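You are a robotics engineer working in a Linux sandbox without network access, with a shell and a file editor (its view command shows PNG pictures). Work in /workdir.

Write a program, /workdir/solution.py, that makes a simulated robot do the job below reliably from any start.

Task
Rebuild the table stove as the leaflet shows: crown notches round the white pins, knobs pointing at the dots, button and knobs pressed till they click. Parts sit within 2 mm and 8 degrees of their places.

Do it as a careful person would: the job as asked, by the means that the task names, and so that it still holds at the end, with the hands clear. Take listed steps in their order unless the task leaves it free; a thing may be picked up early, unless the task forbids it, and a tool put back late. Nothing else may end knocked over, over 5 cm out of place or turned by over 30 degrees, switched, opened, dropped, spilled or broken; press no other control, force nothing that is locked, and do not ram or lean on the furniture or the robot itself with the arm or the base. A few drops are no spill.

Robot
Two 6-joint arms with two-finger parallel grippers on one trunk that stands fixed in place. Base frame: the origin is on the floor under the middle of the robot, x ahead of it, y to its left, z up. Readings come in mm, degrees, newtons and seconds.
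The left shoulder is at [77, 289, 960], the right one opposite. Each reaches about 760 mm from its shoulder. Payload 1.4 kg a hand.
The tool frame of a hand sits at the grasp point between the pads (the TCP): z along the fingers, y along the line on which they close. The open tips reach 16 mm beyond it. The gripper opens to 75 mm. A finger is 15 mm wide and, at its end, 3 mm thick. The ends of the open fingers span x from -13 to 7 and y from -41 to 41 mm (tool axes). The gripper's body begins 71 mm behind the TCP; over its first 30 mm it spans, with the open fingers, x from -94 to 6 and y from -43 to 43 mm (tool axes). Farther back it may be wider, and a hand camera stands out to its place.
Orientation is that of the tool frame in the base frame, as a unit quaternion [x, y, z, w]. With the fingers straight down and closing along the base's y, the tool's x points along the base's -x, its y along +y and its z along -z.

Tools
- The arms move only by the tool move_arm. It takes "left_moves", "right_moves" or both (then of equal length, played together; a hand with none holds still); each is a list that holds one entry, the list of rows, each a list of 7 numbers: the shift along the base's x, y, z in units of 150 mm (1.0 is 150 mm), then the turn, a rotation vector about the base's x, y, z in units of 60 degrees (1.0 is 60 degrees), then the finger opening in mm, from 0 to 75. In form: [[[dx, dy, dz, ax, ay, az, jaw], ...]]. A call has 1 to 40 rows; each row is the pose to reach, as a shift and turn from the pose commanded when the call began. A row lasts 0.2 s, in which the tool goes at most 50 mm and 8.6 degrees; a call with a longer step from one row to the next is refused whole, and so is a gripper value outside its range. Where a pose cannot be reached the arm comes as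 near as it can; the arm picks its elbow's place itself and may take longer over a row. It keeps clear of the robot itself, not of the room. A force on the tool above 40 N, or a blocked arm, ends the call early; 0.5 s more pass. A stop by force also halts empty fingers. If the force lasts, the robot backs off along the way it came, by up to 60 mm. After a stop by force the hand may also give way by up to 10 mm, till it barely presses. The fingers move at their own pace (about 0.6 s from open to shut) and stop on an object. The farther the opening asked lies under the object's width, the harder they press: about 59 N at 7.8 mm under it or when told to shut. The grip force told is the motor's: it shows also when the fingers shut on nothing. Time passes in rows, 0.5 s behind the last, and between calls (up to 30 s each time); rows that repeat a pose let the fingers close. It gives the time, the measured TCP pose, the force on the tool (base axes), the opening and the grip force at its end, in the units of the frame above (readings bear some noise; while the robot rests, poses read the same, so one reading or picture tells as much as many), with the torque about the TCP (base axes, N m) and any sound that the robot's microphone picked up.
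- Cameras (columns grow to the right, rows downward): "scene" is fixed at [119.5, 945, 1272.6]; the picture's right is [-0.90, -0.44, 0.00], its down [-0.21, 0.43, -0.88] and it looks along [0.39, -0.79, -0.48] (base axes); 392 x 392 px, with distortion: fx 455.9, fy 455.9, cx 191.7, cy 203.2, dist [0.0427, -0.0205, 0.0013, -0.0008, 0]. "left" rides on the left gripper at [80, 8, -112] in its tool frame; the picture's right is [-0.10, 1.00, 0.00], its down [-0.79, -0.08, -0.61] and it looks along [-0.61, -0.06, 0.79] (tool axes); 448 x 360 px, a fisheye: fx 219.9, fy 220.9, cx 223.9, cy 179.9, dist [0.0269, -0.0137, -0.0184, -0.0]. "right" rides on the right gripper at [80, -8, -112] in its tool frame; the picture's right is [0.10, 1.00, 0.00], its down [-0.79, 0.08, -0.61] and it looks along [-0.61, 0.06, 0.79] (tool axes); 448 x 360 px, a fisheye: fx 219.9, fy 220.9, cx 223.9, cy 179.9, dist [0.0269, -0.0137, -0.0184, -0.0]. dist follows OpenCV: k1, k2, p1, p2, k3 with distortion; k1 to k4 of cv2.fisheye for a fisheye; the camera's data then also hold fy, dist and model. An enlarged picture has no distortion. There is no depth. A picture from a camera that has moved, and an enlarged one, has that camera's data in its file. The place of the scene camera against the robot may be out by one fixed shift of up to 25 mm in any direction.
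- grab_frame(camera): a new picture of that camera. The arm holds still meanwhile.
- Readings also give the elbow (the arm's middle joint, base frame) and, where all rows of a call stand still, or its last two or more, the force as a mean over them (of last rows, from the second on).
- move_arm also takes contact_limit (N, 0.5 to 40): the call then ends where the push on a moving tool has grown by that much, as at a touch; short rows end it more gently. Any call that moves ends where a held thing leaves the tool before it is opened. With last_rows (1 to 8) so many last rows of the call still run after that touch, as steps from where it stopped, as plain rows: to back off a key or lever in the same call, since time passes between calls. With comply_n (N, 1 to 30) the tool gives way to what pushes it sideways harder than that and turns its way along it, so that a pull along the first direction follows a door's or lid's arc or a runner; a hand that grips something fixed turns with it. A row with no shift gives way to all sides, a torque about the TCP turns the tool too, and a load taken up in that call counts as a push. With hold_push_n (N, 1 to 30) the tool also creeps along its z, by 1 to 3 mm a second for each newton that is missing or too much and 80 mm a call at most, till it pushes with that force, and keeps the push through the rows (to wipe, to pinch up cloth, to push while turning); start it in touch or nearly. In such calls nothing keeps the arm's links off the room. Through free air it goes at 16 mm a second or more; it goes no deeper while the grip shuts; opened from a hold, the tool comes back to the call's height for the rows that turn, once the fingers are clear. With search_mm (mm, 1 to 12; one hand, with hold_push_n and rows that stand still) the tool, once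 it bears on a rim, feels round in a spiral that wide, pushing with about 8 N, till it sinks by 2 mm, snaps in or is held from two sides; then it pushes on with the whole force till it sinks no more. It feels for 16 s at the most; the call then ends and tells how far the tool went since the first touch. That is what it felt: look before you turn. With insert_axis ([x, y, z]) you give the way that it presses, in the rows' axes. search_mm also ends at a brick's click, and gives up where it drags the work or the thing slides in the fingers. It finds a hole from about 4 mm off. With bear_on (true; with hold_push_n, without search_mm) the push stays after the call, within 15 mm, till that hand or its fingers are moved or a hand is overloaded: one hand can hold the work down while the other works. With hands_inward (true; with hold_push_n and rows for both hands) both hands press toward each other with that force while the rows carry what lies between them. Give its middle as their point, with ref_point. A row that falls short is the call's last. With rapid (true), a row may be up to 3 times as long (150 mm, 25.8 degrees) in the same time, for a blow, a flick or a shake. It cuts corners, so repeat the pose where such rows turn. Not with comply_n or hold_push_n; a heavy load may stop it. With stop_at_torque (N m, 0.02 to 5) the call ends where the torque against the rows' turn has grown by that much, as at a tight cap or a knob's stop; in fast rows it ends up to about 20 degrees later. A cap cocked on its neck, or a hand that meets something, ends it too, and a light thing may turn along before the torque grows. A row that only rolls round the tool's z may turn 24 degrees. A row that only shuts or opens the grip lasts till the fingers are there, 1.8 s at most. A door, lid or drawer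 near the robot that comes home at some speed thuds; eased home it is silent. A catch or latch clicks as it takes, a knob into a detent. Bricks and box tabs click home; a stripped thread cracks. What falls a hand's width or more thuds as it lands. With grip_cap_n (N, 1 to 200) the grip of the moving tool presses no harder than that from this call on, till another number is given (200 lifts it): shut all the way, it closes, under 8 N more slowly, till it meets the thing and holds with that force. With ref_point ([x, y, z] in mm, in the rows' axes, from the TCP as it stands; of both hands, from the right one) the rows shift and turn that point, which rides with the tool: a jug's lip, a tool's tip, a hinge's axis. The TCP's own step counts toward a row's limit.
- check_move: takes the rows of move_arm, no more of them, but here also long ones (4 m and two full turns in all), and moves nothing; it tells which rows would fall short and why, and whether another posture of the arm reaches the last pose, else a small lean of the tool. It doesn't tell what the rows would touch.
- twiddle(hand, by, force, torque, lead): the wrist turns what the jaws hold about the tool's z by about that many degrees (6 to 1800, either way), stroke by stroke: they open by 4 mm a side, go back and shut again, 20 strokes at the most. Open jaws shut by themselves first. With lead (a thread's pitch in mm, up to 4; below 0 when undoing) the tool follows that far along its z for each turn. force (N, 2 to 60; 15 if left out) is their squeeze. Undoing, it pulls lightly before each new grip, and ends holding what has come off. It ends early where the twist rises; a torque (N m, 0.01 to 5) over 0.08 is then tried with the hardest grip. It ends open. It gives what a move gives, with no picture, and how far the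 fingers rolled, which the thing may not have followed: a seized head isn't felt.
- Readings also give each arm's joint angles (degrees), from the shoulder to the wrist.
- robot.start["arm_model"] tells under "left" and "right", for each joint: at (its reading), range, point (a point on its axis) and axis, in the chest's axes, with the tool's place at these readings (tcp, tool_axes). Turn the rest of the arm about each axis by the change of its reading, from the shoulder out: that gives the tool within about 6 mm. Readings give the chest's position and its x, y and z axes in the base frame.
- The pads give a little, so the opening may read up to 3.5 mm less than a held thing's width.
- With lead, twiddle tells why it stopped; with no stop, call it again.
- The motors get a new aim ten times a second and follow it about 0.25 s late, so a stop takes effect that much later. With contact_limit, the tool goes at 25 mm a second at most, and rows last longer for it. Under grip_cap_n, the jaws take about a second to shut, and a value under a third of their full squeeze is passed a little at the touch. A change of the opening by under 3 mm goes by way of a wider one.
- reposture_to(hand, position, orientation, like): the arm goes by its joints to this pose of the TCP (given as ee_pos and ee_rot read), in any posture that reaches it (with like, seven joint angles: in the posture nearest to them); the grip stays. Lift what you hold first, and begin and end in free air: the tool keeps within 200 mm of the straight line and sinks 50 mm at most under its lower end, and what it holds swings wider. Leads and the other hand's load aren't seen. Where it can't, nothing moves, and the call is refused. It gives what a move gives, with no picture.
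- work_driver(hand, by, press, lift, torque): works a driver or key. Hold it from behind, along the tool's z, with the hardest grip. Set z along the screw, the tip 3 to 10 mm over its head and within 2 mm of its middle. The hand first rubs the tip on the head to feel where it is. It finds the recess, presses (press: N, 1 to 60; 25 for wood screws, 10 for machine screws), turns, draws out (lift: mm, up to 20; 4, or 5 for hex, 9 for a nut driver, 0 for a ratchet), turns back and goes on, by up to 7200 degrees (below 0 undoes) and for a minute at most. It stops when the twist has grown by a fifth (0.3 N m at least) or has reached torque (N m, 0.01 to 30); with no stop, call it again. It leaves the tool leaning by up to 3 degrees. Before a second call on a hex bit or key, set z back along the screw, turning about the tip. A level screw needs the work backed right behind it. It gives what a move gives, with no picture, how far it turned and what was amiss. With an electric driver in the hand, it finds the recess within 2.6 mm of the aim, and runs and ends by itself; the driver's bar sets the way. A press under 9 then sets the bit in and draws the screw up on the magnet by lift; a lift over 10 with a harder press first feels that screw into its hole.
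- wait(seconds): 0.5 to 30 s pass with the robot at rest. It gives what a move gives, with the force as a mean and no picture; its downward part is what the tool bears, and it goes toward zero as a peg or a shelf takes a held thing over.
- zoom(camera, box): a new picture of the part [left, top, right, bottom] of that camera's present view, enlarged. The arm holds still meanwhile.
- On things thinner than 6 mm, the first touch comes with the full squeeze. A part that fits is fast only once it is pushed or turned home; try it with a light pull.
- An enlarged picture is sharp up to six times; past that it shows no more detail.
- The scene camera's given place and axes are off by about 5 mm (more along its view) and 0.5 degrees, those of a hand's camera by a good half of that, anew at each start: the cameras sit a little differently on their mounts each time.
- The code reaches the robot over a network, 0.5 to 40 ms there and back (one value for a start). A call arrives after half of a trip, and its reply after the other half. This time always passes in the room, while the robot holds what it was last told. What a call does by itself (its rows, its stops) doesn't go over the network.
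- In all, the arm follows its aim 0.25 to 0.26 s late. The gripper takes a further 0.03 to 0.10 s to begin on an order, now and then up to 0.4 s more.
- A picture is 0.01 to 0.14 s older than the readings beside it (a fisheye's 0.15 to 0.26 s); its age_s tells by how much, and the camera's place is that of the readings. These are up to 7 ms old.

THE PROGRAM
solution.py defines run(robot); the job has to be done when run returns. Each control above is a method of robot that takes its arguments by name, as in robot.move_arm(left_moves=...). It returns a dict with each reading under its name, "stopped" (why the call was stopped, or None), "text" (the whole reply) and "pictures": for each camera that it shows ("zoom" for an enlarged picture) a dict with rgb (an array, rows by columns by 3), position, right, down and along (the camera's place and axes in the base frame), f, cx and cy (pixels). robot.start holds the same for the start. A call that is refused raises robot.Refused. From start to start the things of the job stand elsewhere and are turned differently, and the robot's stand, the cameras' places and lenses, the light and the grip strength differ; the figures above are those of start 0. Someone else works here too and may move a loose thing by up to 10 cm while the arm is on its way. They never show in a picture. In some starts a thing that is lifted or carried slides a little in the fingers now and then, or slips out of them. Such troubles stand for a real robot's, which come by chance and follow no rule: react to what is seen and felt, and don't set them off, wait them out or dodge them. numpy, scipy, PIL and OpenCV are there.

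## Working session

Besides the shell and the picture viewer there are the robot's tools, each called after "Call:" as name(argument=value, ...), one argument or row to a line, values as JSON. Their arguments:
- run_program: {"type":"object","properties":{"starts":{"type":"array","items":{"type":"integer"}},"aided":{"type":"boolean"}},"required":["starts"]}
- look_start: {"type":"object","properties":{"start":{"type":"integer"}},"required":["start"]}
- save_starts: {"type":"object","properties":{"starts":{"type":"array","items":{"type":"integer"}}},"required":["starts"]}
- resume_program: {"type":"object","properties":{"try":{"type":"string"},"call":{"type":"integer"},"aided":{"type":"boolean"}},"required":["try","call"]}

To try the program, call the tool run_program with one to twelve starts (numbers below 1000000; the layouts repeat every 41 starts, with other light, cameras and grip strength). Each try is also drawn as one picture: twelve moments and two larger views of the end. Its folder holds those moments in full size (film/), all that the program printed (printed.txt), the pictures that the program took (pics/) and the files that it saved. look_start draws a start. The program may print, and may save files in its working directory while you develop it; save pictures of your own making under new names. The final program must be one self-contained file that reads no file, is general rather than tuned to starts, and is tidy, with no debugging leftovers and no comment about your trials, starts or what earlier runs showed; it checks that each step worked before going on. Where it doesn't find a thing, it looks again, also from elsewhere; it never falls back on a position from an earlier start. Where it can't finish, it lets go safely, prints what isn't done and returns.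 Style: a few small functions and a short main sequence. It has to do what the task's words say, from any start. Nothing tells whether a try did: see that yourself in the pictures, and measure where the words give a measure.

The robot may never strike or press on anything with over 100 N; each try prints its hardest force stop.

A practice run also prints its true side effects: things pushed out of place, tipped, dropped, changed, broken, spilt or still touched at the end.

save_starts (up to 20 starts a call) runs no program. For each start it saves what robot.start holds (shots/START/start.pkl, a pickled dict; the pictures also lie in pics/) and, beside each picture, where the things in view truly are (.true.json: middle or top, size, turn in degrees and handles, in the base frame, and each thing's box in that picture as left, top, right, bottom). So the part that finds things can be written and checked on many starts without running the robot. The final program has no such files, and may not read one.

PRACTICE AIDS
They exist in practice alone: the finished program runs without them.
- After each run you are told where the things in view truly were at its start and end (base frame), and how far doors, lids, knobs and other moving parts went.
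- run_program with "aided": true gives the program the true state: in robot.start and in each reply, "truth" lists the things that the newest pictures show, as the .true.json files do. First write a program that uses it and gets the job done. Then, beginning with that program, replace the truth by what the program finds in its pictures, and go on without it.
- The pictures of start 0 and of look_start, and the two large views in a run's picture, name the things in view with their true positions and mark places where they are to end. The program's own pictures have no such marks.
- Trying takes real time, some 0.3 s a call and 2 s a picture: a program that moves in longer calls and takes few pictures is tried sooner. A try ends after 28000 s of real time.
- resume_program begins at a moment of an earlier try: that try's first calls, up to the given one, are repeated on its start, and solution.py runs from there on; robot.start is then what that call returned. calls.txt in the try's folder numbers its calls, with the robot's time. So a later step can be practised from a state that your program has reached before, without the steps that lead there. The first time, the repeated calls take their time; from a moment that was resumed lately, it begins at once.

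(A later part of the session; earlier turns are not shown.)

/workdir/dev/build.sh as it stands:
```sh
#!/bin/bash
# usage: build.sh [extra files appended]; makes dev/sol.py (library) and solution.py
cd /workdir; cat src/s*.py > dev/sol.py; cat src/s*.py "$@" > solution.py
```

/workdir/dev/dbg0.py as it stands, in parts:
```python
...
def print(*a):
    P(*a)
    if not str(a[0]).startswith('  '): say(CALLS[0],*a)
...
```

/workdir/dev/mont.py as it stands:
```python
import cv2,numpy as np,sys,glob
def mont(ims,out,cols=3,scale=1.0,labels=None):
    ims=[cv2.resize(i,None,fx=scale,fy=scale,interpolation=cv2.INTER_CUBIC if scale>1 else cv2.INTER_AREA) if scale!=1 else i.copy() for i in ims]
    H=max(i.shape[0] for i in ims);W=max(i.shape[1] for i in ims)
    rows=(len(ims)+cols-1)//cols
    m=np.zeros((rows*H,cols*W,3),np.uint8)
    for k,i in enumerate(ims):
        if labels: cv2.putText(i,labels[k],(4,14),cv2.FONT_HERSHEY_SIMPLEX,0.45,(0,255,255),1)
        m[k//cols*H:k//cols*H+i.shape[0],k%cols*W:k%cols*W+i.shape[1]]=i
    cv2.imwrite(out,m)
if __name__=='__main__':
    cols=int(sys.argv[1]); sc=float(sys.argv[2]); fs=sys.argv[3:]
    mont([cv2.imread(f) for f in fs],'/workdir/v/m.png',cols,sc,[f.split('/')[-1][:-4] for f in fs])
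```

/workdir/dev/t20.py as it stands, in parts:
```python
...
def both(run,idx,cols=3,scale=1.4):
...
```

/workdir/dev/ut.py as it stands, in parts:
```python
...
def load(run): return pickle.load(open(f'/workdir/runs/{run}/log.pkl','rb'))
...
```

```bash
cd /workdir; cat src/s9b_act.py; cat dev/dbg0.py dev/dbg1.py dev/ed.py
```

```text
# ---------------------------------------------------------------- measuring from close by

def outline(kind, pose, margin):
    """Points round a part, for aiming the camera."""
    return apply(pose, np.vstack([circle(0, 0, z, kind.shape.radius + margin) for z in (-margin / 2, kind.shape.height + margin / 2)]))


def matched(pose, like, turns=0):
    """The pose, turned about its axis by steps of a full turn / turns, or freely, to lie nearest to another."""
    step = 360 / turns if turns else 1e-6
    return pose @ turn("z", step * np.round(heading(inv(pose) @ like) / step))


def track(view, kind, pose, play, axis=None):
    """Fits a part that should lie within play of a pose, and level unless its axis is given."""
    fit = close_in(view, kind.shape, pose, (4, 4, kind.spin_leeway, 3, 3, 3))
    if fit.score < 0.72:
        tilts = from_twist(np.array([(a, b, 0, 0, 0, 0) for a in (0, -9, 9) for b in (0, -9, 9)], float))
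        fit = max(fit, best_fit(view, kind, pose @ tilts, play), key=lambda fit: fit.score)
    fit.pose = matched(fit.pose, pose, kind.turns * (kind.turns > 1))
    fit = steadied(view, kind, fit, axis)
    fit = right_side_up(view, kind, fit) if axis is None else fit
    return headed(view, kind, fit, 0.2) if facing(view, kind, fit.pose) > cos(55) else fit


def measure_loose(bench, arm, part):
    """Measures a part that lies before the hand."""
    view = arm.look(outline(part.kind, part.pose, 14))
    hide_by_stove(bench, view, apply(part.pose, part.kind.shape.middle))
    fit = track(view, part.kind, part.pose, 14)
    if belief(view, part.kind, fit) < 0.65:
        raise Mishap(f"the {part.kind.name} is not where it lay")
    part.pose = fit.pose


def holds(arm, kind):
    return arm.jaw == 0 and max(0.5 * kind.shape.height * (kind is not SUPPORT), 1.2) < arm.gap < kind.width + 12


def measure_held(leg):
    """Measures how a part lies in the fingers."""
    arm, kind = leg.arm, leg.part.kind
    if not holds(arm, kind):
        raise Dropped
    view = arm.look(outline(kind, arm.tool @ leg.held, 6))
    pose, pivot = arm.tool @ leg.held, arm.tool @ shift(3, 0, 12)
    fit = track(view, kind, pose, 6, pose[:3, 2])
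    if fit.score < 0.5:
        swung = pivot @ turn("y", np.arange(-60, 61, 10)) @ inv(pivot) @ pose
        fit = max(fit, track(view, kind, best_fit(view, kind, swung, 10).pose, 3, pose[:3, 2]), key=lambda fit: fit.score)
    if fit.score < 0.3:
        raise Mishap(f"the {kind.name} can't be made out in the fingers")
    leg.held = inv(arm.tool) @ fit.pose


def seat_seen(bench, leg, seat, pose):
    """Measures the stove round a seat, the part being at this pose. Returns where the part has to go."""
    view = leg.arm.look(apply(bench.stove @ seat.pose, circle(0, 0, 0, 110)))
    view.cover(hulls_of(seat.kind, pose))
    shape, fits = Assembly(bench.built(), seat.pose[:3, 3], 220), []
    for play in (0, 3, 6, 12) if leg.stove is not None else (3, 0, 6, 12):
        guess = bench.stove if leg.stove is None else leg.stove
        guess = search(view, shape, guess[None], play)[0] if play else guess
        fits.append(close_in(view, shape, guess, (0.7, 0.7, 1, 4, 4, 3), bench.stove))
        if fits[-1].score > 0.6:
            break
    best = max(fits, key=lambda fit: fit.score)
    if best.score < 0.3:
        bench.stove_doubted = True
        raise Mishap("the stove is not where it stood")
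    leg.stove = best.pose
    return best.pose @ inv(bench.stove) @ leg.goal


def find_stove_again(bench):
    """Looks for the stove from above, in case it was pushed."""
    shape, eyes = Assembly(bench.built(), np.zeros(3), 300), []
    for _ in range(2):
        view = close_up(bench, bench.stove[:3, 3], 300, eyes)
        poses = search(view, shape, bench.stove @ turn("z", np.arange(-24, 25, 1.5)), 120)[:3]
        fit = max((close_in(view, shape, pose, (0.7, 0.7, 2, 5, 5, 3)) for pose in poses), key=lambda fit: fit.score)
        if fit.score > 0.4:
            bench.stove = shift(*fit.pose[:2, 3], STOVE_TOP) @ turn("z", heading(fit.pose))
            break
        eyes.append(view.eye)
    bench.stove_doubted = False


def misplacement(bench, leg, seat):
    """How far a part that was let go lies off its seat, as shares of what the pictures' errors allow."""
    kind, view = seat.kind, leg.arm.look(outline(seat.kind, leg.part.pose, 12))
    fit = track(view, kind, leg.part.pose, 8)
    goal = seat_seen(bench, leg, seat, fit.pose)
    turned = to_twist(inv(goal) @ matched(fit.pose, goal, kind.turns))
    off, ray = apply(fit.pose, kind.shape.middle) - apply(goal, kind.shape.middle), unit(view.eye - goal[:3, 3])
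    return np.array([norm(turned[:2]) / 6, abs(turned[2]) / 5.5, norm(np.cross(off, ray)) / 2.4, abs(off @ ray) / 4.5,
                     0.3 / (fit.score + 0.01)])


# ---------------------------------------------------------------- picking up and setting down

def backed_off(tool, distance):
    """The tool's pose drawn back, as steeply as the plane between its fingers allows."""
    return shift(*distance * unit(np.array([0, 0, 1]) - tool[2, 1] * tool[:3, 1])) @ tool


def lower(arm, target):
    """Slides gently to the target, till it is there or something holds the hand up. Returns by how much it fell short."""
    for _ in range(4):
        height = arm.tool[2, 3]
        arm.slide(target, 4, contact_limit=16)
        if apart(arm.tool, target)[0] < 0.9 or height - arm.tool[2, 3] < 0.5 < arm.tool[2, 3] - target[2, 3] - 1:
            break
    return arm.tool[2, 3] - target[2, 3]


def let_go(leg, distance):
    """Opens the fingers and draws the hand back."""
    arm, part = leg.arm, leg.part
    if leg.held is not None:
        part.pose, leg.held = arm.tool @ leg.held, None
    arm.set_jaw(max(opening(part.kind), arm.gap + 8 * (arm.jaw == 0)), 2)
    arm.slide(backed_off(arm.tool, distance))


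def hidden_by_base(part, tool):
    """How far the tool has to go ahead till the robot's base no longer hides a part from its camera."""
    front, side, top = ROBOT_BASE[0].max(0)
    eye, edge = apply(tool, EYE), apply(part.pose, part.kind.shape.middle) - [min(part.kind.shape.radius, 30) + 6, 0, 0]
    share = (eye[2] - top) / (eye[2] - edge[2])
    x, y, _ = eye + share * (edge - eye)
    return np.clip((front - x) / (1 - share), 0, 70) if 0 < share < 1 and abs(y) < side + 20 else 0


def approach(bench, leg):
    """Brings the open fingers just over a part, measuring it on the way. False if it lies otherwise than planned."""
    arm, part, planned = leg.arm, leg.part, leg.part.pose

    def over(distance):
        return backed_off(part.pose @ leg.grip, distance)

    bench.use(arm)
    arm.jaw, ahead = opening(part.kind), hidden_by_base(part, over(hover(part.kind)))
    if not arm.travel(shift(ahead, 0, ahead) @ over(hover(part.kind)), bench.terrain()):
        raise Mishap(f"the hand didn't get to the {part.kind.name}")
    measure_loose(bench, arm, part)
    distance, turned = apart(part.pose, planned)
    if distance > 9 or turned > 7:
        return False
    if ahead:
        arm.settle(over(hover(part.kind)))
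    if lower(arm, over(24)) > 4:
        raise Mishap(f"the hand didn't get down to the {part.kind.name}")
    if part.kind is not SUPPORT and not hidden_by_base(part, arm.tool):
        measure_loose(bench, arm, part)
    lower(arm, over(21))
    return apart(part.pose, planned)[1] < 15


def pick(leg):
    """Grips and lifts the part under the fingers."""
    arm, part, kind = leg.arm, leg.part, leg.part.kind
    if lower(arm, part.pose @ leg.grip) < min(5, 0.75 * (kind.shape.height - kind.waist)):
        arm.set_jaw(0)
    if not holds(arm, kind):
        raise Mishap(f"the fingers missed the {kind.name}")
    leg.held = inv(arm.tool) @ part.pose
    arm.slide(raised(arm.tool, hover(kind)))
    if not holds(arm, kind):
        raise Dropped


def carry(bench, leg, height):
    """Takes a held part to some height over its goal, and measures it there."""
    load = apply(leg.held, leg.part.kind.shape.points[::5])
    arrived = leg.arm.travel(raised(leg.goal, height) @ inv(leg.held), bench.terrain(without=leg.part), load)
    measure_held(leg)
    if not arrived:
        raise Mishap(f"the hand didn't get there with the {leg.part.kind.name}")


def set_down(leg):
    """Lowers a held part till it bears on the ground at its goal."""
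    leg.arm.settle(raised(leg.goal, 8) @ inv(leg.held))
    leg.arm.slide(raised(leg.goal, -4) @ inv(leg.held), 3)


def put_back(bench, leg, origin):
    """Takes a part that is still held to where it came from."""
    leg.goal = origin
    leg.arm.slide(raised(leg.arm.tool, 30))
    with suppress(Mishap):
        carry(bench, leg, 45)
    if holds(leg.arm, leg.part.kind):
        set_down(leg)


# ---------------------------------------------------------------- fitting parts to the stove

def aim(bench, leg, seat):
    """Brings a held part right over its seat. Returns the tool's pose for the seated part."""
    arm = leg.arm
    for _ in range(4):
        target = seat_seen(bench, leg, seat, arm.tool @ leg.held) @ inv(leg.held)
        distance, turned = apart(arm.tool, raised(target, seat.depth + 4))
        if arm.leeway(target) < -1:
            raise Mishap(f"the {seat.kind.name} has turned too far in the fingers")
        arm.settle(raised(target, seat.depth + 4), 8, 0.5)
        if distance < 4 and turned < 2:
            break
        measure_held(leg)
    return target


def insert(arm, target, seat):
    """Lowers a part by 9 mm from the rim of its seat; where it catches, tries all round. Whether it went in."""
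    above = arm.aim
    for x, y, _ in np.vstack([np.zeros(3), circle(0, 0, 0, 1.7)[::3], circle(0, 0, 0, 3.2)[1::2]]):
        if x or y:
            arm.settle(shift(x, y, seat.depth + 3) @ target, 4, 0.6)
        arm.slide(shift(x, y, seat.depth - 9) @ target, 2.5)
        if arm.tool[2, 3] - target[2, 3] < max(seat.depth - 3.3, 1.8):
            return True
        arm.play(np.array([above] * 2))
    return False


def press(arm, target, seat):
    """Pushes an inserted part home, a knob or the button till it snaps in, and eases off. Whether that worked."""
    flush, snaps = raised(arm.aim, 9 - seat.depth), seat.kind in (KNOB, BUTTON)

    def home():
        return "snap" in arm.sounds or "click" in arm.sounds if snaps else arm.tool[2, 3] - target[2, 3] < 2.2

    for beyond in (6, 11, 18, 26) if snaps else (4, 9):
        if not home():
            arm.play(raised(flush, np.linspace((arm.aim - flush)[2, 3], -beyond, 5)[[1, 2, 3, 4, 4]]))
    done = home()
    arm.play(raised(flush, np.full(2, -2)))
    return done


def fit_part(bench, leg, seat):
    """Sets a held part into its seat and checks it there."""
    arm, part = leg.arm, leg.part
    for _ in range(2):
        target, arm.sounds = aim(bench, leg, seat), ""
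        if insert(arm, target, seat) and press(arm, target, seat):
            break
        arm.slide(raised(target, seat.depth + 25))
        measure_held(leg)
    else:
        raise Mishap(f"the {part.kind.name} doesn't go in")
    let_go(leg, hover(part.kind))
    if misplacement(bench, leg, seat).max() > 1:
        raise Mishap(f"the {part.kind.name} doesn't sit right")
    part.seat = seat


def move(bench, leg, seat):
    """Carries out a leg. After a mishap the hand is empty, and the part has to be looked for anew."""
    part, tried = leg.part, [leg.part.pose @ leg.grip]
    try:
        if not approach(bench, leg):
            return
        origin = part.pose
        pick(leg)
        tried.append(leg.goal @ leg.grip)
        carry(bench, leg, seat.depth + 25 if leg.way == "seat" else 45)
        if leg.way == "seat":
            return fit_part(bench, leg, seat)
        set_down(leg)
        let_go(leg, hover(part.kind))
        if leg.way == "turn":
            bench.forget(part)
    except Mishap as mishap:
        bench.mishaps.append(tried[0 if isinstance(mishap, Dropped) else -1])
        with suppress(Mishap):
            if holds(leg.arm, part.kind):
                put_back(bench, leg, origin)
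        let_go(leg, 25)
        bench.forget(part)
        raise


def fill(bench, seat):
    """Brings a part to this seat, by as many legs and new tries as it takes. Whether that worked."""
    for _ in range(16):
        try:
            if bench.stove_doubted:
                find_stove_again(bench)
            if seat.kind in bench.missing():
                look_again(bench, seat.kind)
            leg = min((plan(bench, part, seat) for part in bench.loose(seat.kind)), key=lambda leg: leg.cost, default=None)
            if not leg:
                return False
            if leg.cost >= NEVER:
                bench.forget(leg.part)
                raise Mishap(f"no grip was found for the {seat.kind.name}")
            move(bench, leg, seat)
            if leg.part.seat:
                return True
        except Mishap as mishap:
            print("Trying again:", mishap)
    return False


def run(robot):
    arms = [Arm(robot, "left"), Arm(robot, "right")]
    try:
        bench = Bench(arms, *study_stove(arms))
        survey(bench)
        to_do = bench.seats()
        while to_do and fill(bench, to_do[0]):
            to_do.pop(0)
        bench.use(None)
        print("Not done: " + ", ".join(seat.kind.name for seat in to_do) if to_do else "The stove is rebuilt.")
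    except Mishap as mishap:
        print("The stove is not rebuilt:", mishap)


# ---- development hooks
import pickle, time, traceback, os, re
np.set_printoptions(precision=2, suppress=True, linewidth=170)
LOG=[]; MOVES=[]; T0=time.time(); LAST={}; CALLS=[0]; BENCH=[]; VIEW=[]
ALL=open('all.txt','w'); say=print
def P(*a): say('%4d %4.0f'%(CALLS[0],LAST.get('clock',0)),*a,file=ALL,flush=True)
def print(*a):
    P(*a)
    if not str(a[0]).startswith('  '): say(CALLS[0],*a)
def wrap(name,owner=None):
    def deco(f):
        old=getattr(owner,name) if owner else globals()[name]
        new=lambda *a,**k:f(old,*a,**k)
        setattr(owner,name,new) if owner else globals().__setitem__(name,new)
    return deco
class Spy:
    def __init__(s,r): s.r=r; s.start=r.start; s.Refused=r.Refused
    def __getattr__(s,n):
        def f(**k):
            o=getattr(s.r,n)(**k); CALLS[0]+=1; LAST.update(o); return o
        return f
@wrap('look',Arm)
def _(old,self,points):
    v=old(self,points); v.n=len(LOG); v.tool=self.tool
    LOG.append(dict(kind='look',side=self.side,rgb=v.rgb,f=v.focal,c=v.centre,pose=v.pose.copy(),reading=self.reading.copy(),gap=self.gap,flaws=self.flaws.copy(),mount=self.mount,tool=self.tool,tag=traceback.extract_stack()[-3].name,fits=[],call=CALLS[0],white=self.white.copy(),truth=LAST.get('truth'))); VIEW[:]=[v]; return v
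def extra(r): return ' | '.join(l for l in r['text'].split('\n') if l.strip() and not l.startswith(('left_','right_','chest','clock','left joints','right joints')))[:230]
@wrap('play',Arm)
def _(old,self,readings,**o):
    try: r=old(self,readings,**o)
    except Mishap as m: P('  move raised',m,'z %.1f'%self.tool[2,3],'gap',self.gap,extra(LAST)); raise
    d=apart(self.reading,readings[-1]); x=extra(r); MOVES.append(dict(call=CALLS[0],side=self.side,stack=[f.name for f in traceback.extract_stack() if f.name not in ('_','<lambda>')][-4:],cmd=readings[-1],aim=self.aim,reading=self.reading,tool=self.tool,F=self.force,gap=self.gap,stopped=r['stopped']))
    if r['stopped'] or d[0]>12 or 'hold_push_n' in o or re.search('reach|short|sound|click|thud|heard',x): P('  move',self.side[0],{k:v for k,v in o.items() if k!='insert_axis'},np.array(d),'z %.1f'%self.tool[2,3],'F',self.force,x)
    return r
@wrap('find_stove')
def _(old,view,sides=(1,-1)):
    r=old(view,sides)
    if not r: P('no stove in',view.n)
    return r
def note(view,kind,fit): LOG[view.n]['fits'].append((kind.name,fit.pose,fit.score))
@wrap('track')
def _(old,view,kind,pose,play,*k):
    f=old(view,kind,pose,play,*k); LOG[view.n]['prior']=pose; note(view,kind,f); P('  v%d'%view.n,LOG[view.n]['tag'],'%.2f'%f.score,to_twist(inv(pose)@f.pose).round(1)); return f
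@wrap('close_in')
def _(old,view,shape,*a):
    f=old(view,shape,*a)
    if isinstance(shape,Assembly): view.stoves=getattr(view,'stoves',[])+[f]
    return f
@wrap('seat_seen')
def _(old,bench,leg,seat,pose):
    try: return old(bench,leg,seat,pose)
    finally:
        view=VIEW[0]; f=max(view.stoves,key=lambda f:f.score); LOG[view.n]['fits'].append(('stove',f.pose,f.score))
        LOG[view.n].update(part=(seat.kind.name,pose),built=[(p.kind.name,p.seat.pose) for p in bench.parts if p.seat],large=bench.large_side,seat=seat.pose,stove=bench.stove)
        P('  v%d'%view.n,'stove %.2f'%f.score,to_twist(inv(bench.stove@seat.pose)@f.pose@seat.pose).round(1))
@wrap('identify')
def _(old,bench,view,spot,kinds):
    LOG[view.n].update(spot=spot,kinds=[k.name for k in kinds],state=snapshot(bench)); p=old(bench,view,spot,kinds)
    if p: f=refine(view,p.kind.shape,p.pose,(2,),(1,)*6); note(view,p.kind,f)
    P('v%d'%view.n,spot.round(),*((p.kind.name,'%.2f'%f.score,p.pose[:3,3].round(),'tilt %.0f'%lean(p.pose)) if p else ('nothing',))); return p
@wrap('move')
def _(old,bench,leg,seat):
    P('LEG',leg.way,leg.part.kind.name,leg.arm.side,'cost %.1f tilt %.0f off %.0f'%(leg.cost,180-lean(leg.grip),norm(apply(leg.grip,[3,0,12])[:2])),leg.part.pose[:3,3].round(),'->',leg.goal[:3,3].round()); old(bench,leg,seat)
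@wrap('pick')
def _(old,leg):
    try: old(leg)
    finally:
        if leg.held is not None: P('  gap %.1f'%leg.arm.gap,'off',to_twist(leg.grip@leg.held).round(1))
@wrap('misplacement')
def _(old,bench,leg,seat):
    m=old(bench,leg,seat); P('  seated?',seat.kind.name,m.round(2)); return m
@wrap('scan')
def _(old,bench,area):
    LOG.append(snapshot(bench)); v=old(bench,area); P('scan',len(v),'views',[k.name for k in bench.missing()][:3]); return v
@wrap('press')
def _(old,arm,target,seat):
    n=CALLS[0]; r=old(arm,target,seat); P('  press',r,'calls',CALLS[0]-n,(arm.tool-target)[:3,3].round(1),'F',arm.force); return r
@wrap('lower')
def _(old,arm,target,*a):
    s=old(arm,target,*a)
    if abs(s)>1.2: P('  lower short %.1f'%s,(arm.tool-target)[:2,3].round(1),'F',arm.force)
    return s
@wrap('insert')
def _(old,arm,target,seat):
    n=CALLS[0]; r=old(arm,target,seat); P('  insert',r,'calls',CALLS[0]-n,(arm.tool-target)[:3,3].round(1),'F',arm.force); return r
def snapshot(b):
    ar=[dict(white=a.white,flaws=a.flaws,jaw=a.jaw,aim=a.aim,mount=a.mount,fisheye={k:(v if k!='rgb' else np.zeros((360,448,0))) for k,v in a.fisheye.items()}) for a in b.arms]
    return dict(kind='state',call=CALLS[0],arms=ar,stove=b.stove,home=b.home,large=b.large_side,boards=list(b.boards),pegs=list(b.pegs),working=b.arms.index(b.working) if b.working else None,
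                parts=[(p.kind.name,p.pose,p.seat.pose if p.seat else None) for p in b.parts])
def restore(robot,st):
    arms=[]
    for side,d in zip(('left','right'),st['arms']):
        a=Arm.__new__(Arm); a.robot,a.side=robot,side; a.foot=np.array([60.,300. if side=='left' else -300.,960.]); a.white=np.ones(3); a.__dict__.update(d); a.sounds=''; arms.append(a)
        if robot: a.note(robot.start)
        else: a.reading=a.aim; a.gap=a.jaw
    b=Bench(arms,st['stove'],st['large']); b.home,b.boards,b.pegs=st['home'],st['boards'],st['pegs']; b.working=None if st['working'] is None else arms[st['working']]
    K={k.name:k for k in KINDS}; seats=b.seats()
    b.parts=[Part(K[n],p,None if s is None else min((t for t in seats if t.kind is K[n]),key=lambda t:norm(t.pose-s))) for n,p,s in st['parts']]
    return b
@wrap('plan')
def _(old,bench,part,seat):
    LOG.append(snapshot(bench)); return old(bench,part,seat)
@wrap('survey')
def _(old,bench):
    P('stove',bench.home.round(1),'%.1f'%heading(bench.stove),bench.large_side,'c',[a.flaws[16:].round() for a in bench.arms]); old(bench)
@wrap('run')
def _(old,robot):
    robot=Spy(robot)
    try:
        old(robot)
    except Exception: print(traceback.format_exc()[-900:])
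    finally:
        pickle.dump(LOG,open('log.pkl','wb')); pickle.dump(MOVES,open('moves.pkl','wb')); print('END calls',CALLS[0],'pics',sum(e['kind']=='look' for e in LOG),'real %.0f cpu %.0f'%(time.time()-T0,time.process_time()))


# ---- development: probe the self-collision check, then flip parts on purpose
def flip(bench,part,leaning):
    kind=part.kind; terrain=bench.terrain(without=part); start=grip_costs(bench,kind,resting(bench,part),terrain,1); best=(NEVER,)
    for spot in free_spots(bench,CROWNS[0],terrain)[2:14:2]:
        if spot[2]>760: continue
        for az,h in product(range(0,360,45),(45,65)):
            goal=shift(*spot+[0,0,h])@turn('z',az)@laid(kind,turn('y',leaning)); tot=h/3+start[:,None]+by_spin(grip_costs(bench,kind,goal,terrain,1))
            k,steps,*g=np.unravel_index(tot.argmin(),tot.shape)
            if tot.min()<best[0]: best=(tot.min(),Leg(tot.min(),'stop',bench.arms[k],part,grips(kind)[tuple(g)],goal@turn('z',10*steps)))
    if best[0]>=NEVER: return P('no flip for',kind.name)
    leg=best[1]; P('FLIP',kind.name,leaning,leg.goal[:3,3].round())
    if not approach(bench,leg) and not approach(bench,leg): return
    pick(leg); carry(bench,leg,40); leg.arm.settle(leg.goal@inv(leg.held)); let_go(leg,40); bench.forget(part); look_again(bench,kind)
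@wrap('survey')
def _(old,bench):
    old(bench)
    for part,leaning in zip([p for k in (CROWNS[1],CAPS[0],CAPS[1],KNOB,BUTTON) for p in bench.loose(k)],(120,120,120,120,110,120)):
        try: flip(bench,part,leaning)
        except Mishap as m: P('flip failed',m)
def sub(f,a,b):
    f='/workdir/'+f; s=open(f).read(); assert s.count(a)==1,(f,a,s.count(a)); open(f,'w').write(s.replace(a,b))
def between(f,a,b,new):
    f='/workdir/'+f; s=open(f).read(); i=s.index(a); j=s.index(b,i) if b else len(s); open(f,'w').write(s[:i]+new+s[j:])
```

```bash
cd /workdir; ls runs | tail -12; for s in 21 17 22; do echo == $s; grep -n -B12 -A3 "Traceback" runs/023_start$s/all.txt | cut -c1-200 | head -24; done; cat dev/t20.py
```

```text
020_start10
020_start12
020_start16
020_start5
021_start12
022_start12
023_start10
023_start12
023_start17
023_start21
023_start22
023_start5
== 21
== 17
== 22
from ut import *
K={k.name:k for k in KINDS}
def show(run,idx,scale=4,size=620,cols=2,raw=True):
    L=load(run); ims=[]
    for i in idx:
        e=L[i]; v=mkview(e); f=[f for f in e['fits'] if f[0]!='stove'][-1]; sh=K[f[0]].shape
        pts=apply(f[1],sh.points)
        if raw: ims.append(crop(cv2.resize(v.rgb[...,::-1],None,fx=scale,fy=scale,interpolation=cv2.INTER_CUBIC),v,pts,scale,size))
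        ims.append(crop(draw(v,sh,f[1],scale),v,pts,scale,size))
    mont(ims,'/workdir/v/m.png',cols)
if __name__=='__main__': show(sys.argv[1],list(map(int,sys.argv[2:])),cols=4,size=450)
def both(run,idx,cols=3,scale=1.4):
    L=load(run); ims=[]
    for i in idx:
        e=L[i]; v=mkview(e); im=cv2.resize(v.rgb[...,::-1],None,fx=scale,fy=scale,interpolation=cv2.INTER_CUBIC)
        for f in e['fits']:
            if f[0]=='stove':
                sh=Assembly([(STOVE_SHAPES[e['large']],np.eye(4))]+[(K[n].shape,p) for n,p in e['built']],e['seat'][:3,3],130); im=draw(v,sh,f[1],scale,(0,255,0),im)
            else: im=draw(v,K[f[0]].shape,f[1],scale,im=im)
        ims.append(im)
    mont(ims,'/workdir/v/m.png',cols,1,[str(i) for i in idx])
```

```bash
cd /workdir; for s in 5 10 12 21 22; do echo == $s; grep -n -B7 "missed" runs/023_start$s/all.txt | cut -c1-180 | head -50; done
```

```text
== 5
23- 134  354 no flip for large cap
24- 134  354 FLIP small cap 120 [ 420. -155.  816.]
25- 137  371   v53 measure_loose 0.48 [ 0.9 -4.8  0.   1.7  0.5  0.7]
26- 142  377   v54 measure_loose 0.46 [ 0.4 -0.1  0.   0.8 -0.3  0.3]
27- 146  382   move r {'contact_limit': 16} [12.32  1.19] z 779.1 F [0.3 0.6 2.1] 
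28- 147  383   move r {'contact_limit': 16} [22.31  1.62] z 779.1 F [0.8 1.5 2.8] right hand out of reach, approached as far as the arm can: row 1 (row 1: the arm would meet the ro
29- 147  383   lower short 20.2 [ 0.5 -0.8] F [0.8 1.5 2.8]
30: 147  383 flip failed the fingers missed the small cap
--
124- 395  769   seated? small cap [0.07 0.   0.48 0.26 0.39]
125- 395  769 LEG seat large cap left cost 56.1 tilt 8 off 5 [212. 146. 741.] -> [401. 330. 831.]
126- 397  775   v123 measure_loose 0.80 [-1.3  0.2  0.  -1.1 -2.4  0.3]
127- 403  785   move l {'contact_limit': 16} [4.77 0.3 ] z 768.8 F [-0.1  0.2  1.1] left hand out of reach, approached as far as the arm can: row 6 (row 6: the arm would meet the r
128- 404  786   move l {'contact_limit': 16} [4.01 0.33] z 768.1 F [-1.6 -0.2  0.9] left hand out of reach, approached as far as the arm can: row 2 (row 2: the arm would meet the r
129- 405  787   move l {'contact_limit': 16} [4.01 0.33] z 768.1 F [0.4 0.3 0.3] left hand out of reach, approached as far as the arm can: row 2 (row 2: the arm would meet the robo
130- 405  787   lower short 3.8 [ 0.  -0.1] F [0.4 0.3 0.3]
131: 407  789 Trying again: the fingers missed the large cap
132- 409  794 v124 [211. 144. 740.] large cap 0.77 [211. 142. 740.] tilt 0
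133- 409  794 LEG seat large cap left cost 58.5 tilt 8 off 5 [211. 142. 740.] -> [401. 330. 831.]
134- 411  798   v126 measure_loose 0.81 [ 0.   0.2 -0.   0.4  1.1  0.3]
135- 417  808   move l {'contact_limit': 16} [4.2  0.13] z 767.4 F [ 1.4  0.4 -0.6] left hand out of reach, approached as far as the arm can: row 6 (row 6: the arm would meet the r
136- 418  809   move l {'contact_limit': 16} [3.78 0.1 ] z 767.4 F [ 0.8  0.9 -0.9] left hand out of reach, approached as far as the arm can: row 1 (row 1: the arm would meet the r
137- 418  809   lower short 3.6 [-0.5 -0.4] F [ 0.8  0.9 -0.9]
138: 420  811 Trying again: the fingers missed the large cap
--
203- 568 1046   press True calls 2 [ 1.3 -0.2 -1.8] F [-0.9 -3.  -0.4]
204- 571 1049   v171 misplacement 0.72 [ 0.3  0.1 -0.8 -1.2  0.8  1.4]
205- 572 1049   v172 stove 0.52 [ 0.4  0.7  0.2 -1.7  1.2  0.8]
206- 572 1049   seated? knob [0.06 0.05 0.19 0.09 0.41]
207- 572 1049 LEG turn button right cost 19.4 tilt 50 off 5 [539.  28. 747.] -> [ 281. -141.  749.]
208- 574 1056   v174 measure_loose 0.78 [-1.3 -1.5  0.   1.5 -2.8 -3.3]
209- 579 1063   v175 measure_loose 0.73 [-0.1  0.2 -0.  -0.6  0.4 -1.7]
210: 588 1075 Trying again: the fingers missed the button
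== 10
142- 478  923   v143 measure_loose 0.58 [-15.2  11.1   0.1  -0.6  -1.1  -1.4]
143- 478  923 LEG turn small cap right cost 42.6 tilt 140 off 0 [ 321. -298.  749.] -> [406. 183. 819.]
144- 480  928   v145 measure_loose 0.60 [-0.   0.8  0.   1.5 -0.9 -0.2]
145- 484  933   v146 measure_loose 0.59 [-1.9 -0.5  0.   0.1  0.9 -0.1]
146- 487  938   move r {'contact_limit': 16} [9.85 1.1 ] z 761.9 F [ 1.5 -0.9  2.2] stopped in row 7 (right hand): the force on the tool changed by as much as was asked; the comman
147- 488  940   move r {'contact_limit': 16} [11.2   1.48] z 763.2 F [-0.1 -0.3  1.4] stopped in row 4 (right hand): the force on the tool changed by as much as was asked; the comm
148- 488  940   lower short 11.3 [-1.2  1.4] F [-0.1 -0.3  1.4]
149: 490  942 Trying again: the fingers missed the small cap
--
152- 495  953   v149 measure_loose 0.61 [-0.3 10.3  0.1 -1.6  0.7 -0.5]
153- 495  953 LEG turn small cap right cost 44.5 tilt 140 off 0 [ 319. -299.  751.] -> [406. 183. 819.]
154- 497  960   v151 measure_loose 0.62 [ 1.1  1.1 -0.  -0.7 -1.   2.8]
155- 500  964   v152 measure_loose 0.55 [ 0.2 -0.9 -0.   0.8  0.8  0. ]
156- 503  970   move r {'contact_limit': 16} [2.94 0.48] z 756.0 F [-0.7 -0.1  0.4] stopped in row 7 (right hand): the force on the tool changed by as much as was asked; the comman
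157- 504  971   move r {'contact_limit': 16} [5.88 0.57] z 756.5 F [-0.6 -0.8  1.8] stopped in row 3 (right hand): the force on the tool changed by as much as was asked; the comman
158- 504  971   lower short 5.9 [-1.1  0.6] F [-0.6 -0.8  1.8]
159: 506  973 Trying again: the fingers missed the small cap
--
161- 508  977 LEG turn small cap right cost 45.8 tilt 140 off 0 [ 322. -300.  750.] -> [406. 183. 819.]
162- 510  983   v155 measure_loose 0.58 [-1.   1.3  0.   1.9  2.6 -0.3]
163- 515  990   v156 measure_loose 0.59 [ 0.6 -0.2  0.  -0.  -0.2 -0.5]
164- 522 1000   move r {'contact_limit': 16} [12.36  1.84] z 757.0 F [ 2.2 -4.1 17.2] 
165- 523 1001   move r {'contact_limit': 16} [16.06  2.63] z 757.1 F [ 1.5 -6.1 20.5] 
166- 523 1001   lower short 3.6 [-1.6  0.7] F [ 1.5 -6.1 20.5]
167- 524 1002   move r {} [16.06  2.63] z 757.1 F [ 1.2 -5.3 18.9] 
168: 525 1003 Trying again: the fingers missed the small cap
== 12
128- 437  867   v136 measure_loose 0.75 [-0.3 -0.6 -0.  -1.3 -1.7  0.2]
129- 439  870   v137 measure_loose 0.78 [-0.  -0.4 -0.  -0.6 -0.2 -0.6]
130- 441  873   move r {'contact_limit': 16} [17.3   4.03] z 768.4 F [-0.2 -1.6 10. ] 
131- 442  875   move r {'contact_limit': 16} [32.75  7.56] z 766.9 F [ 2.1 -4.1 22.3] 
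132- 443  877   move r {'contact_limit': 16} [47.99 10.8 ] z 765.8 F [ 3.3 -4.3 33.8] 
133- 444  878   move r {'contact_limit': 16} [70.29 16.35] z 768.2 F [-0.9  0.   1.9] stops so far: 1, the hardest at 42 N | stopped in row 6 (right hand): the force on the tool pa
134- 444  878   lower short 9.2 [-19.3  -7. ] F [-0.9  0.   1.9]
135: 446  881 Trying again: the fingers missed the large cap
136- 449  885 v138 [ 240. -193.  740.] large cap 0.73 [ 242. -193.  741.] tilt 0
137- 449  885 LEG stop large cap right cost 6.0 tilt 10 off 0 [ 242. -193.  741.] -> [340.   0. 802.]
138- 451  891   v140 measure_loose 0.82 [-0.  -1.3  0.  -1.9  0.1 -0.9]
139- 453  894   v141 measure_loose 0.74 [-0.2 -0.3 -0.  -0.7 -0.2 -0.2]
140- 455  896   move r {'contact_limit': 16} [20.38  0.7 ] z 778.6 F [ 2.5 -1.7  3.3] stops so far: 1, the hardest at 42 N | stopped in row 3 (right hand): the force on the tool ch
141- 456  897   move r {'contact_limit': 16} [19.62  0.83] z 778.5 F [ 2.1 -1.5  2.8] stops so far: 1, the hardest at 42 N | stopped in row 3 (right hand): the force on the tool ch
142- 456  897   lower short 19.6 [0.1 0.8] F [ 2.1 -1.5  2.8]
143: 458  900 Trying again: the fingers missed the large cap
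== 21
45- 217  529   gap 16.6 off [-0.1  0.1 -0.1 -1.6  0.6  0.1]
46- 220  536   v67 measure_held 0.62 [ 0.7 -0.3 -0.  -1.2 -0.7 -0.9]
47- 227  546 v68 [ 500. -221.  748.] button 0.84 [ 501. -204.  753.] tilt 90
48- 227  546 LEG turn small crown right cost 31.4 tilt 135 off 0 [ 336. -201.  773.] -> [422. 181. 818.]
49- 230  558   v70 measure_loose 0.81 [ 0.1 -0.3  0.   0.8 -0.3 -1.1]
50- 233  562   v71 measure_loose 0.80 [-0.   0.   0.   0.3  0.1  0.3]
51- 238  569   lower short 5.6 [ 0.5 -1. ] F [-2.4  1.1 18.6]
52: 240  572 Trying again: the fingers missed the small crown
53- 242  575 v72 [ 336. -200.  748.] small crown 0.83 [ 336. -201.  773.] tilt 180
54- 242  575 LEG turn small crown right cost 33.8 tilt 135 off 0 [ 336. -201.  773.] -> [422. 181. 818.]
55- 244  580   v74 measure_loose 0.80 [ 0.2 -0.1  0.  -0.1  0.9 -0.2]
56- 248  585   v75 measure_loose 0.84 [ 0.   0.1  0.  -0.5 -1.  -0.1]
57- 251  590   move r {'contact_limit': 16} [6.4 0.4] z 770.7 F [ 0.3  0.8 -0.7] stopped in row 7 (right hand): the force on the tool changed by as much as was asked; the commanded
58- 252  591   move r {'contact_limit': 16} [7.42 1.14] z 772.3 F [-0.3  0.5  0.5] stopped in row 3 (right hand): the force on the tool changed by as much as was asked; the command
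59- 252  591   lower short 7.2 [ 0.7 -1.7] F [-0.3  0.5  0.5]
60: 254  593 Trying again: the fingers missed the small crown
== 22
```

```bash
cd /workdir; sed -n 120,165p runs/023_start12/all.txt | cut -c1-250; cat dev/ut.py; for s in 21 17 22; do echo == $s; tail -22 runs/023_start$s/all.txt | cut -c1-160 | head -8; done
```

```text
 425  852   v131 measure_held 0.84 [ 0.   0.  -0.   0.1 -0.  -0.1]
 426  852   v132 stove 0.77 [ 0.   0.2  0.1 -1.1  0.2 -0.1]
 430  858   insert True calls 1 [-0.   0.6 -1.3] F [-0.2  0.1  1.4]
 431  858   press True calls 1 [ 0.2  0.5 -0.8] F [-0.3 -1.4 -0.9]
 434  862   v133 misplacement 0.78 [ 0.1  0.2  0.  -0.1  1.5  1.3]
 435  862   v134 stove 0.81 [ 0.   0.1  0.2 -1.7  1.1  0.4]
 435  862   seated? small flame ring [0.02 0.   0.26 0.02 0.38]
 435  862 LEG stop large cap right cost 4.3 tilt 15 off 0 [ 242. -191.  741.] -> [340.   0. 802.]
 437  867   v136 measure_loose 0.75 [-0.3 -0.6 -0.  -1.3 -1.7  0.2]
 439  870   v137 measure_loose 0.78 [-0.  -0.4 -0.  -0.6 -0.2 -0.6]
 441  873   move r {'contact_limit': 16} [17.3   4.03] z 768.4 F [-0.2 -1.6 10. ] 
 442  875   move r {'contact_limit': 16} [32.75  7.56] z 766.9 F [ 2.1 -4.1 22.3] 
 443  877   move r {'contact_limit': 16} [47.99 10.8 ] z 765.8 F [ 3.3 -4.3 33.8] 
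 444  878   move r {'contact_limit': 16} [70.29 16.35] z 768.2 F [-0.9  0.   1.9] stops so far: 1, the hardest at 42 N | stopped in row 6 (right hand): the force on the tool passed its limit at 42 N (the readings are from after the stop); the command
 444  878   lower short 9.2 [-19.3  -7. ] F [-0.9  0.   1.9]
 446  881 Trying again: the fingers missed the large cap
 449  885 v138 [ 240. -193.  740.] large cap 0.73 [ 242. -193.  741.] tilt 0
 449  885 LEG stop large cap right cost 6.0 tilt 10 off 0 [ 242. -193.  741.] -> [340.   0. 802.]
 451  891   v140 measure_loose 0.82 [-0.  -1.3  0.  -1.9  0.1 -0.9]
 453  894   v141 measure_loose 0.74 [-0.2 -0.3 -0.  -0.7 -0.2 -0.2]
 455  896   move r {'contact_limit': 16} [20.38  0.7 ] z 778.6 F [ 2.5 -1.7  3.3] stops so far: 1, the hardest at 42 N | stopped in row 3 (right hand): the force on the tool changed by as much as was asked; the commanded pose now lies on the row's li
 456  897   move r {'contact_limit': 16} [19.62  0.83] z 778.5 F [ 2.1 -1.5  2.8] stops so far: 1, the hardest at 42 N | stopped in row 3 (right hand): the force on the tool changed by as much as was asked; the commanded pose now lies on the row's li
 456  897   lower short 19.6 [0.1 0.8] F [ 2.1 -1.5  2.8]
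 458  900 Trying again: the fingers missed the large cap
 460  903 v142 [ 239. -193.  740.] large cap 0.66 [ 242. -193.  741.] tilt 0
 460  903 LEG stop large cap right cost 9.0 tilt 5 off 0 [ 242. -193.  741.] -> [340.   0. 802.]
 462  908   v144 measure_loose 0.82 [-0.3 -1.8 -0.  -0.3 -0.4 -0. ]
 465  911   v145 measure_loose 0.72 [ 0.  -0.  -0.  -0.6 -0.3 -0.7]
 468  916   move r {'contact_limit': 16} [8.06 1.11] z 766.5 F [ 0.2 -0.7 -0.4] stops so far: 1, the hardest at 42 N | stopped in row 7 (right hand): the force on the tool changed by as much as was asked; the commanded pose now lies on the row's line
 469  917   move r {'contact_limit': 16} [9.1  1.83] z 765.9 F [-0.2 -0.1  0.3] stops so far: 1, the hardest at 42 N | stopped in row 4 (right hand): the force on the tool changed by as much as was asked; the commanded pose now lies on the row's line
 471  920   move r {'contact_limit': 16} [13.87  3.12] z 760.9 F [-3.4 -3.2  6.3] stops so far: 1, the hardest at 42 N
 471  920   lower short 2.0 [-5.4 -3.3] F [-3.4 -3.2  6.3]
 472  921   move r {} [13.98  3.09] z 760.9 F [-3.4 -1.4  7.8] stops so far: 1, the hardest at 42 N
 473  923   gap 50.5 off [ 0.6 -1.7 -0.   6.7  2.4 -2.1]
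 475  928   v146 measure_held 0.92 [-0.1 -0.7 -0.   0.6  0.7 -0.3]
 481  937 LEG seat large cap left cost 0.8 tilt 10 off 0 [340.   0. 802.] -> [451. 220. 831.]
 486  951   v148 measure_loose 0.92 [ 0.6  0.  -0.  -0.5  0.3  2.2]
 489  955   v149 measure_loose 0.93 [ 0.1 -0.1 -0.   0.2 -0.6  0.1]
 495  964   gap 50.3 off [ 0.1  0.4 -0.3 -0.4  0.4  0.2]
 498  972   v150 measure_held 0.89 [-0.2  0.3 -0.   1.5  0.4 -0.6]
 499  972   v151 stove 0.80 [-0.2  0.7  0.1 -1.2  0.6 -0.7]
 503  976   v152 measure_held 0.88 [-0.1  0.  -0.  -0.  -0.   0.1]
 504  976   v153 stove 0.81 [-0.3  0.7 -0.1 -1.7 -1.4 -0.7]
 512  987   insert True calls 5 [ 1.5 -0.  -1.5] F [0.2 0.8 4. ]
 513  988   press True calls 1 [ 1.5  0.1 -1.2] F [-2.9  0.7  0. ]
 516  991   v154 misplacement 0.89 [ 0.4 -0.6  0.  -0.3 -0.7  0.3]
from sol import *
import pickle,sys,time,glob
from mont import mont
np.set_printoptions(precision=2, suppress=True, linewidth=170)
def load(run): return pickle.load(open(f'/workdir/runs/{run}/log.pkl','rb'))
def mkview(e,pose=None,white=None):
    v=View(dict(rgb=e['rgb'],f=e['f'],cx=e['c'][0],cy=e['c'][1]),e['pose'] if pose is None else pose,e.get('white',np.ones(3)) if white is None else white)
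    tool=v.pose@inv(e['pose'])@e['tool']
    v.cover([apply(tool,h) for h in finger_hulls(e['gap'])])
    return v
def draw(v,shape,pose,scale=2,col=(255,0,255),im=None):
    if im is None: im=cv2.resize(v.rgb[...,::-1],None,fx=scale,fy=scale,interpolation=cv2.INTER_CUBIC)
    px=v.project(apply(pose,shape.edges(apply(inv(pose),v.eye))[:,:3]))
    for u in px[v.shows(px)]:
        u=np.round((u+.5)*scale-.5).astype(int); im[u[1]-(scale>1.5):u[1]+1+(scale>1.5),u[0]-(scale>1.5):u[0]+1+(scale>1.5)]=col
        if scale<=1.5: pass
    return im
def crop(im,v,pts,scale,size=600):
    px=(v.project(pts)+.5)*scale; c=(px.min(0)+px.max(0))/2; h=max((px.max(0)-px.min(0)).max()/2*1.1,20)
    return cv2.resize(cv2.getRectSubPix(im,(int(2*h),int(2*h)),tuple(np.round(c).tolist())),(size,size),interpolation=cv2.INTER_NEAREST if 2*h<size else cv2.INTER_AREA)
== 21
 262  613   v79 measure_loose 0.87 [-0.   0.1  0.   0.7  1.3 -0.3]
 266  619   move r {'contact_limit': 16} [1.61 0.29] z 768.3 F [-0.7 -0.7  4.9] stopped in row 8 (right hand): the force on the tool changed by as much as was a
 267  620   move r {'contact_limit': 16} [3.72 0.55] z 768.8 F [-3.1 -0.6  6.1] stopped in row 3 (right hand): the force on the tool changed by as much as was a
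 267  620   lower short 3.6 [0.3 0.6] F [-3.1 -0.6  6.1]
 269  623   gap 46.1 off [ 0.4  0.8  0.2  1.4 -0.8  3.8]
 272  630   v80 measure_held 0.47 [-0.7 -2.7 -0.  -2.   0.  -0.1]
 272  630 ; return f
  File "solution.py", line 1387, in track
== 17
 479  938   seated? small cap [0.02 0.   0.18 0.22 0.34]
 479  938 LEG turn large cap left cost 45.1 tilt 140 off 0 [319. 384. 758.] -> [450.  41. 823.]
 483  950   v144 measure_loose 0.53 [ 1.3  0.6 -0.  -4.5 -3.4 -2.6]
 486  954   v145 measure_loose 0.55 [-0.1 -0.1  0.  -0.5  0.5 -0.1]
 494  966   gap 50.3 off [ 0.4  0.1  0.  -0.4 -0.7  0.8]
 497  972   v146 measure_held 0.47 [-0.2  0.1 -0.   0.3  1.1  0.5]
 497  972 ; return f
  File "solution.py", line 1387, in track
== 22
 533 1140 LEG turn small crown right cost 31.5 tilt 135 off 0 [ 526. -169.  772.] -> [340. 102. 818.]
 535 1145   v213 measure_loose 0.78 [-0.2 -0.1 -0.  -0.2  2.3  0.6]
 538 1149   v214 measure_loose 0.76 [-0.   0.  -0.   0.7  2.1 -0.2]
 543 1156   lower short 3.4 [0.5 0.8] F [-1.4 -0.8  9.2]
 545 1160   gap 46.5 off [ 0.6 -0.3  0.2  0.6 -0.6  4.1]
 548 1167   v215 measure_held 0.36 [ 0.8 -3.   0.  -1.5 -0.5 -0.5]
 548 1167 ; return f
  File "solution.py", line 1387, in track
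```

```bash
cd /workdir; dev/build.sh dev/dbg0.py; cd dev; cat > t50.py <<'E'
from t20 import *
both('023_start12',[136,137,138,140,141,145],3,1.0)
L=load('023_start12')
for t in L[137]['truth'] or []:
    print(t if isinstance(t,str) else {k:v for k,v in t.items() if k in('name','middle','top','size','turn')})
M=pickle.load(open('/workdir/runs/023_start12/moves.pkl','rb'))
for m in M:
    if m['call'] in (440,441,442,443,444,454,455,456,467,468,469,471): print(m['call'],m['tool'][:3,3],'z',m['tool'][:3,2],'x',m['tool'][:3,0],m['gap'])
E
python t50.py | cut -c1-200
```

```text
{'name': 'table stove', 'size': [360.0, 260.0, 89.0]}
{'name': 'large burner crown', 'size': [58.0, 58.0, 26.0]}
{'name': 'large flame ring', 'size': [42.0, 42.0, 11.0]}
{'name': 'large stove cap', 'size': [52.0, 52.0, 12.0]}
{'name': 'stove pan support', 'size': [135.0, 135.0, 53.0]}
{'name': 'small burner crown', 'size': [48.0, 48.0, 26.0]}
{'name': 'small flame ring', 'size': [32.0, 32.0, 11.0]}
{'name': 'small stove cap', 'size': [42.0, 42.0, 12.0]}
{'name': 'stove pan support', 'size': [135.0, 135.0, 53.0]}
{'name': 'stove knob', 'size': [28.0, 28.0, 21.0]}
{'name': 'stove knob', 'size': [28.0, 28.0, 21.0]}
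{'name': 'spark button', 'size': [18.0, 18.0, 17.0]}
{'name': 'burner board', 'size': [220.0, 290.0, 15.0]}
{'name': 'support board', 'size': [170.0, 320.0, 8.0]}
440 [ 245.68 -191.87  779.98] z [-0.23 -0.08 -0.97] x [-0.94 -0.25  0.24] 62.1
441 [ 233.65 -196.47  768.44] z [-0.29 -0.1  -0.95] x [-0.92 -0.25  0.3 ] 62.0
442 [ 233.87 -196.57  766.94] z [-0.29 -0.09 -0.95] x [-0.92 -0.26  0.3 ] 61.6
443 [ 233.44 -196.71  765.84] z [-0.28 -0.09 -0.96] x [-0.92 -0.26  0.29] 61.6
444 [ 226.72 -198.33  768.16] z [-0.32 -0.09 -0.94] x [-0.91 -0.26  0.33] 62.0
454 [ 243.95 -194.77  780.14] z [-0.14  0.04 -0.99] x [-0.96  0.26  0.14] 62.0
455 [ 243.99 -194.    778.64] z [-0.14  0.05 -0.99] x [-0.96  0.25  0.15] 61.7
456 [ 243.87 -193.89  778.54] z [-0.14  0.05 -0.99] x [-0.96  0.25  0.15] 61.8
467 [ 243.02 -192.02  779.87] z [-0.05 -0.04 -1.  ] x [-0.9  -0.43  0.06] 61.8
468 [ 239.69 -194.54  766.45] z [-0.06 -0.05 -1.  ] x [-0.9  -0.43  0.08] 61.8
469 [ 238.83 -195.33  765.87] z [-0.07 -0.05 -1.  ] x [-0.9  -0.43  0.09] 61.8
471 [ 238.37 -195.68  760.89] z [-0.07 -0.06 -1.  ] x [-0.9  -0.43  0.09] 61.7
```

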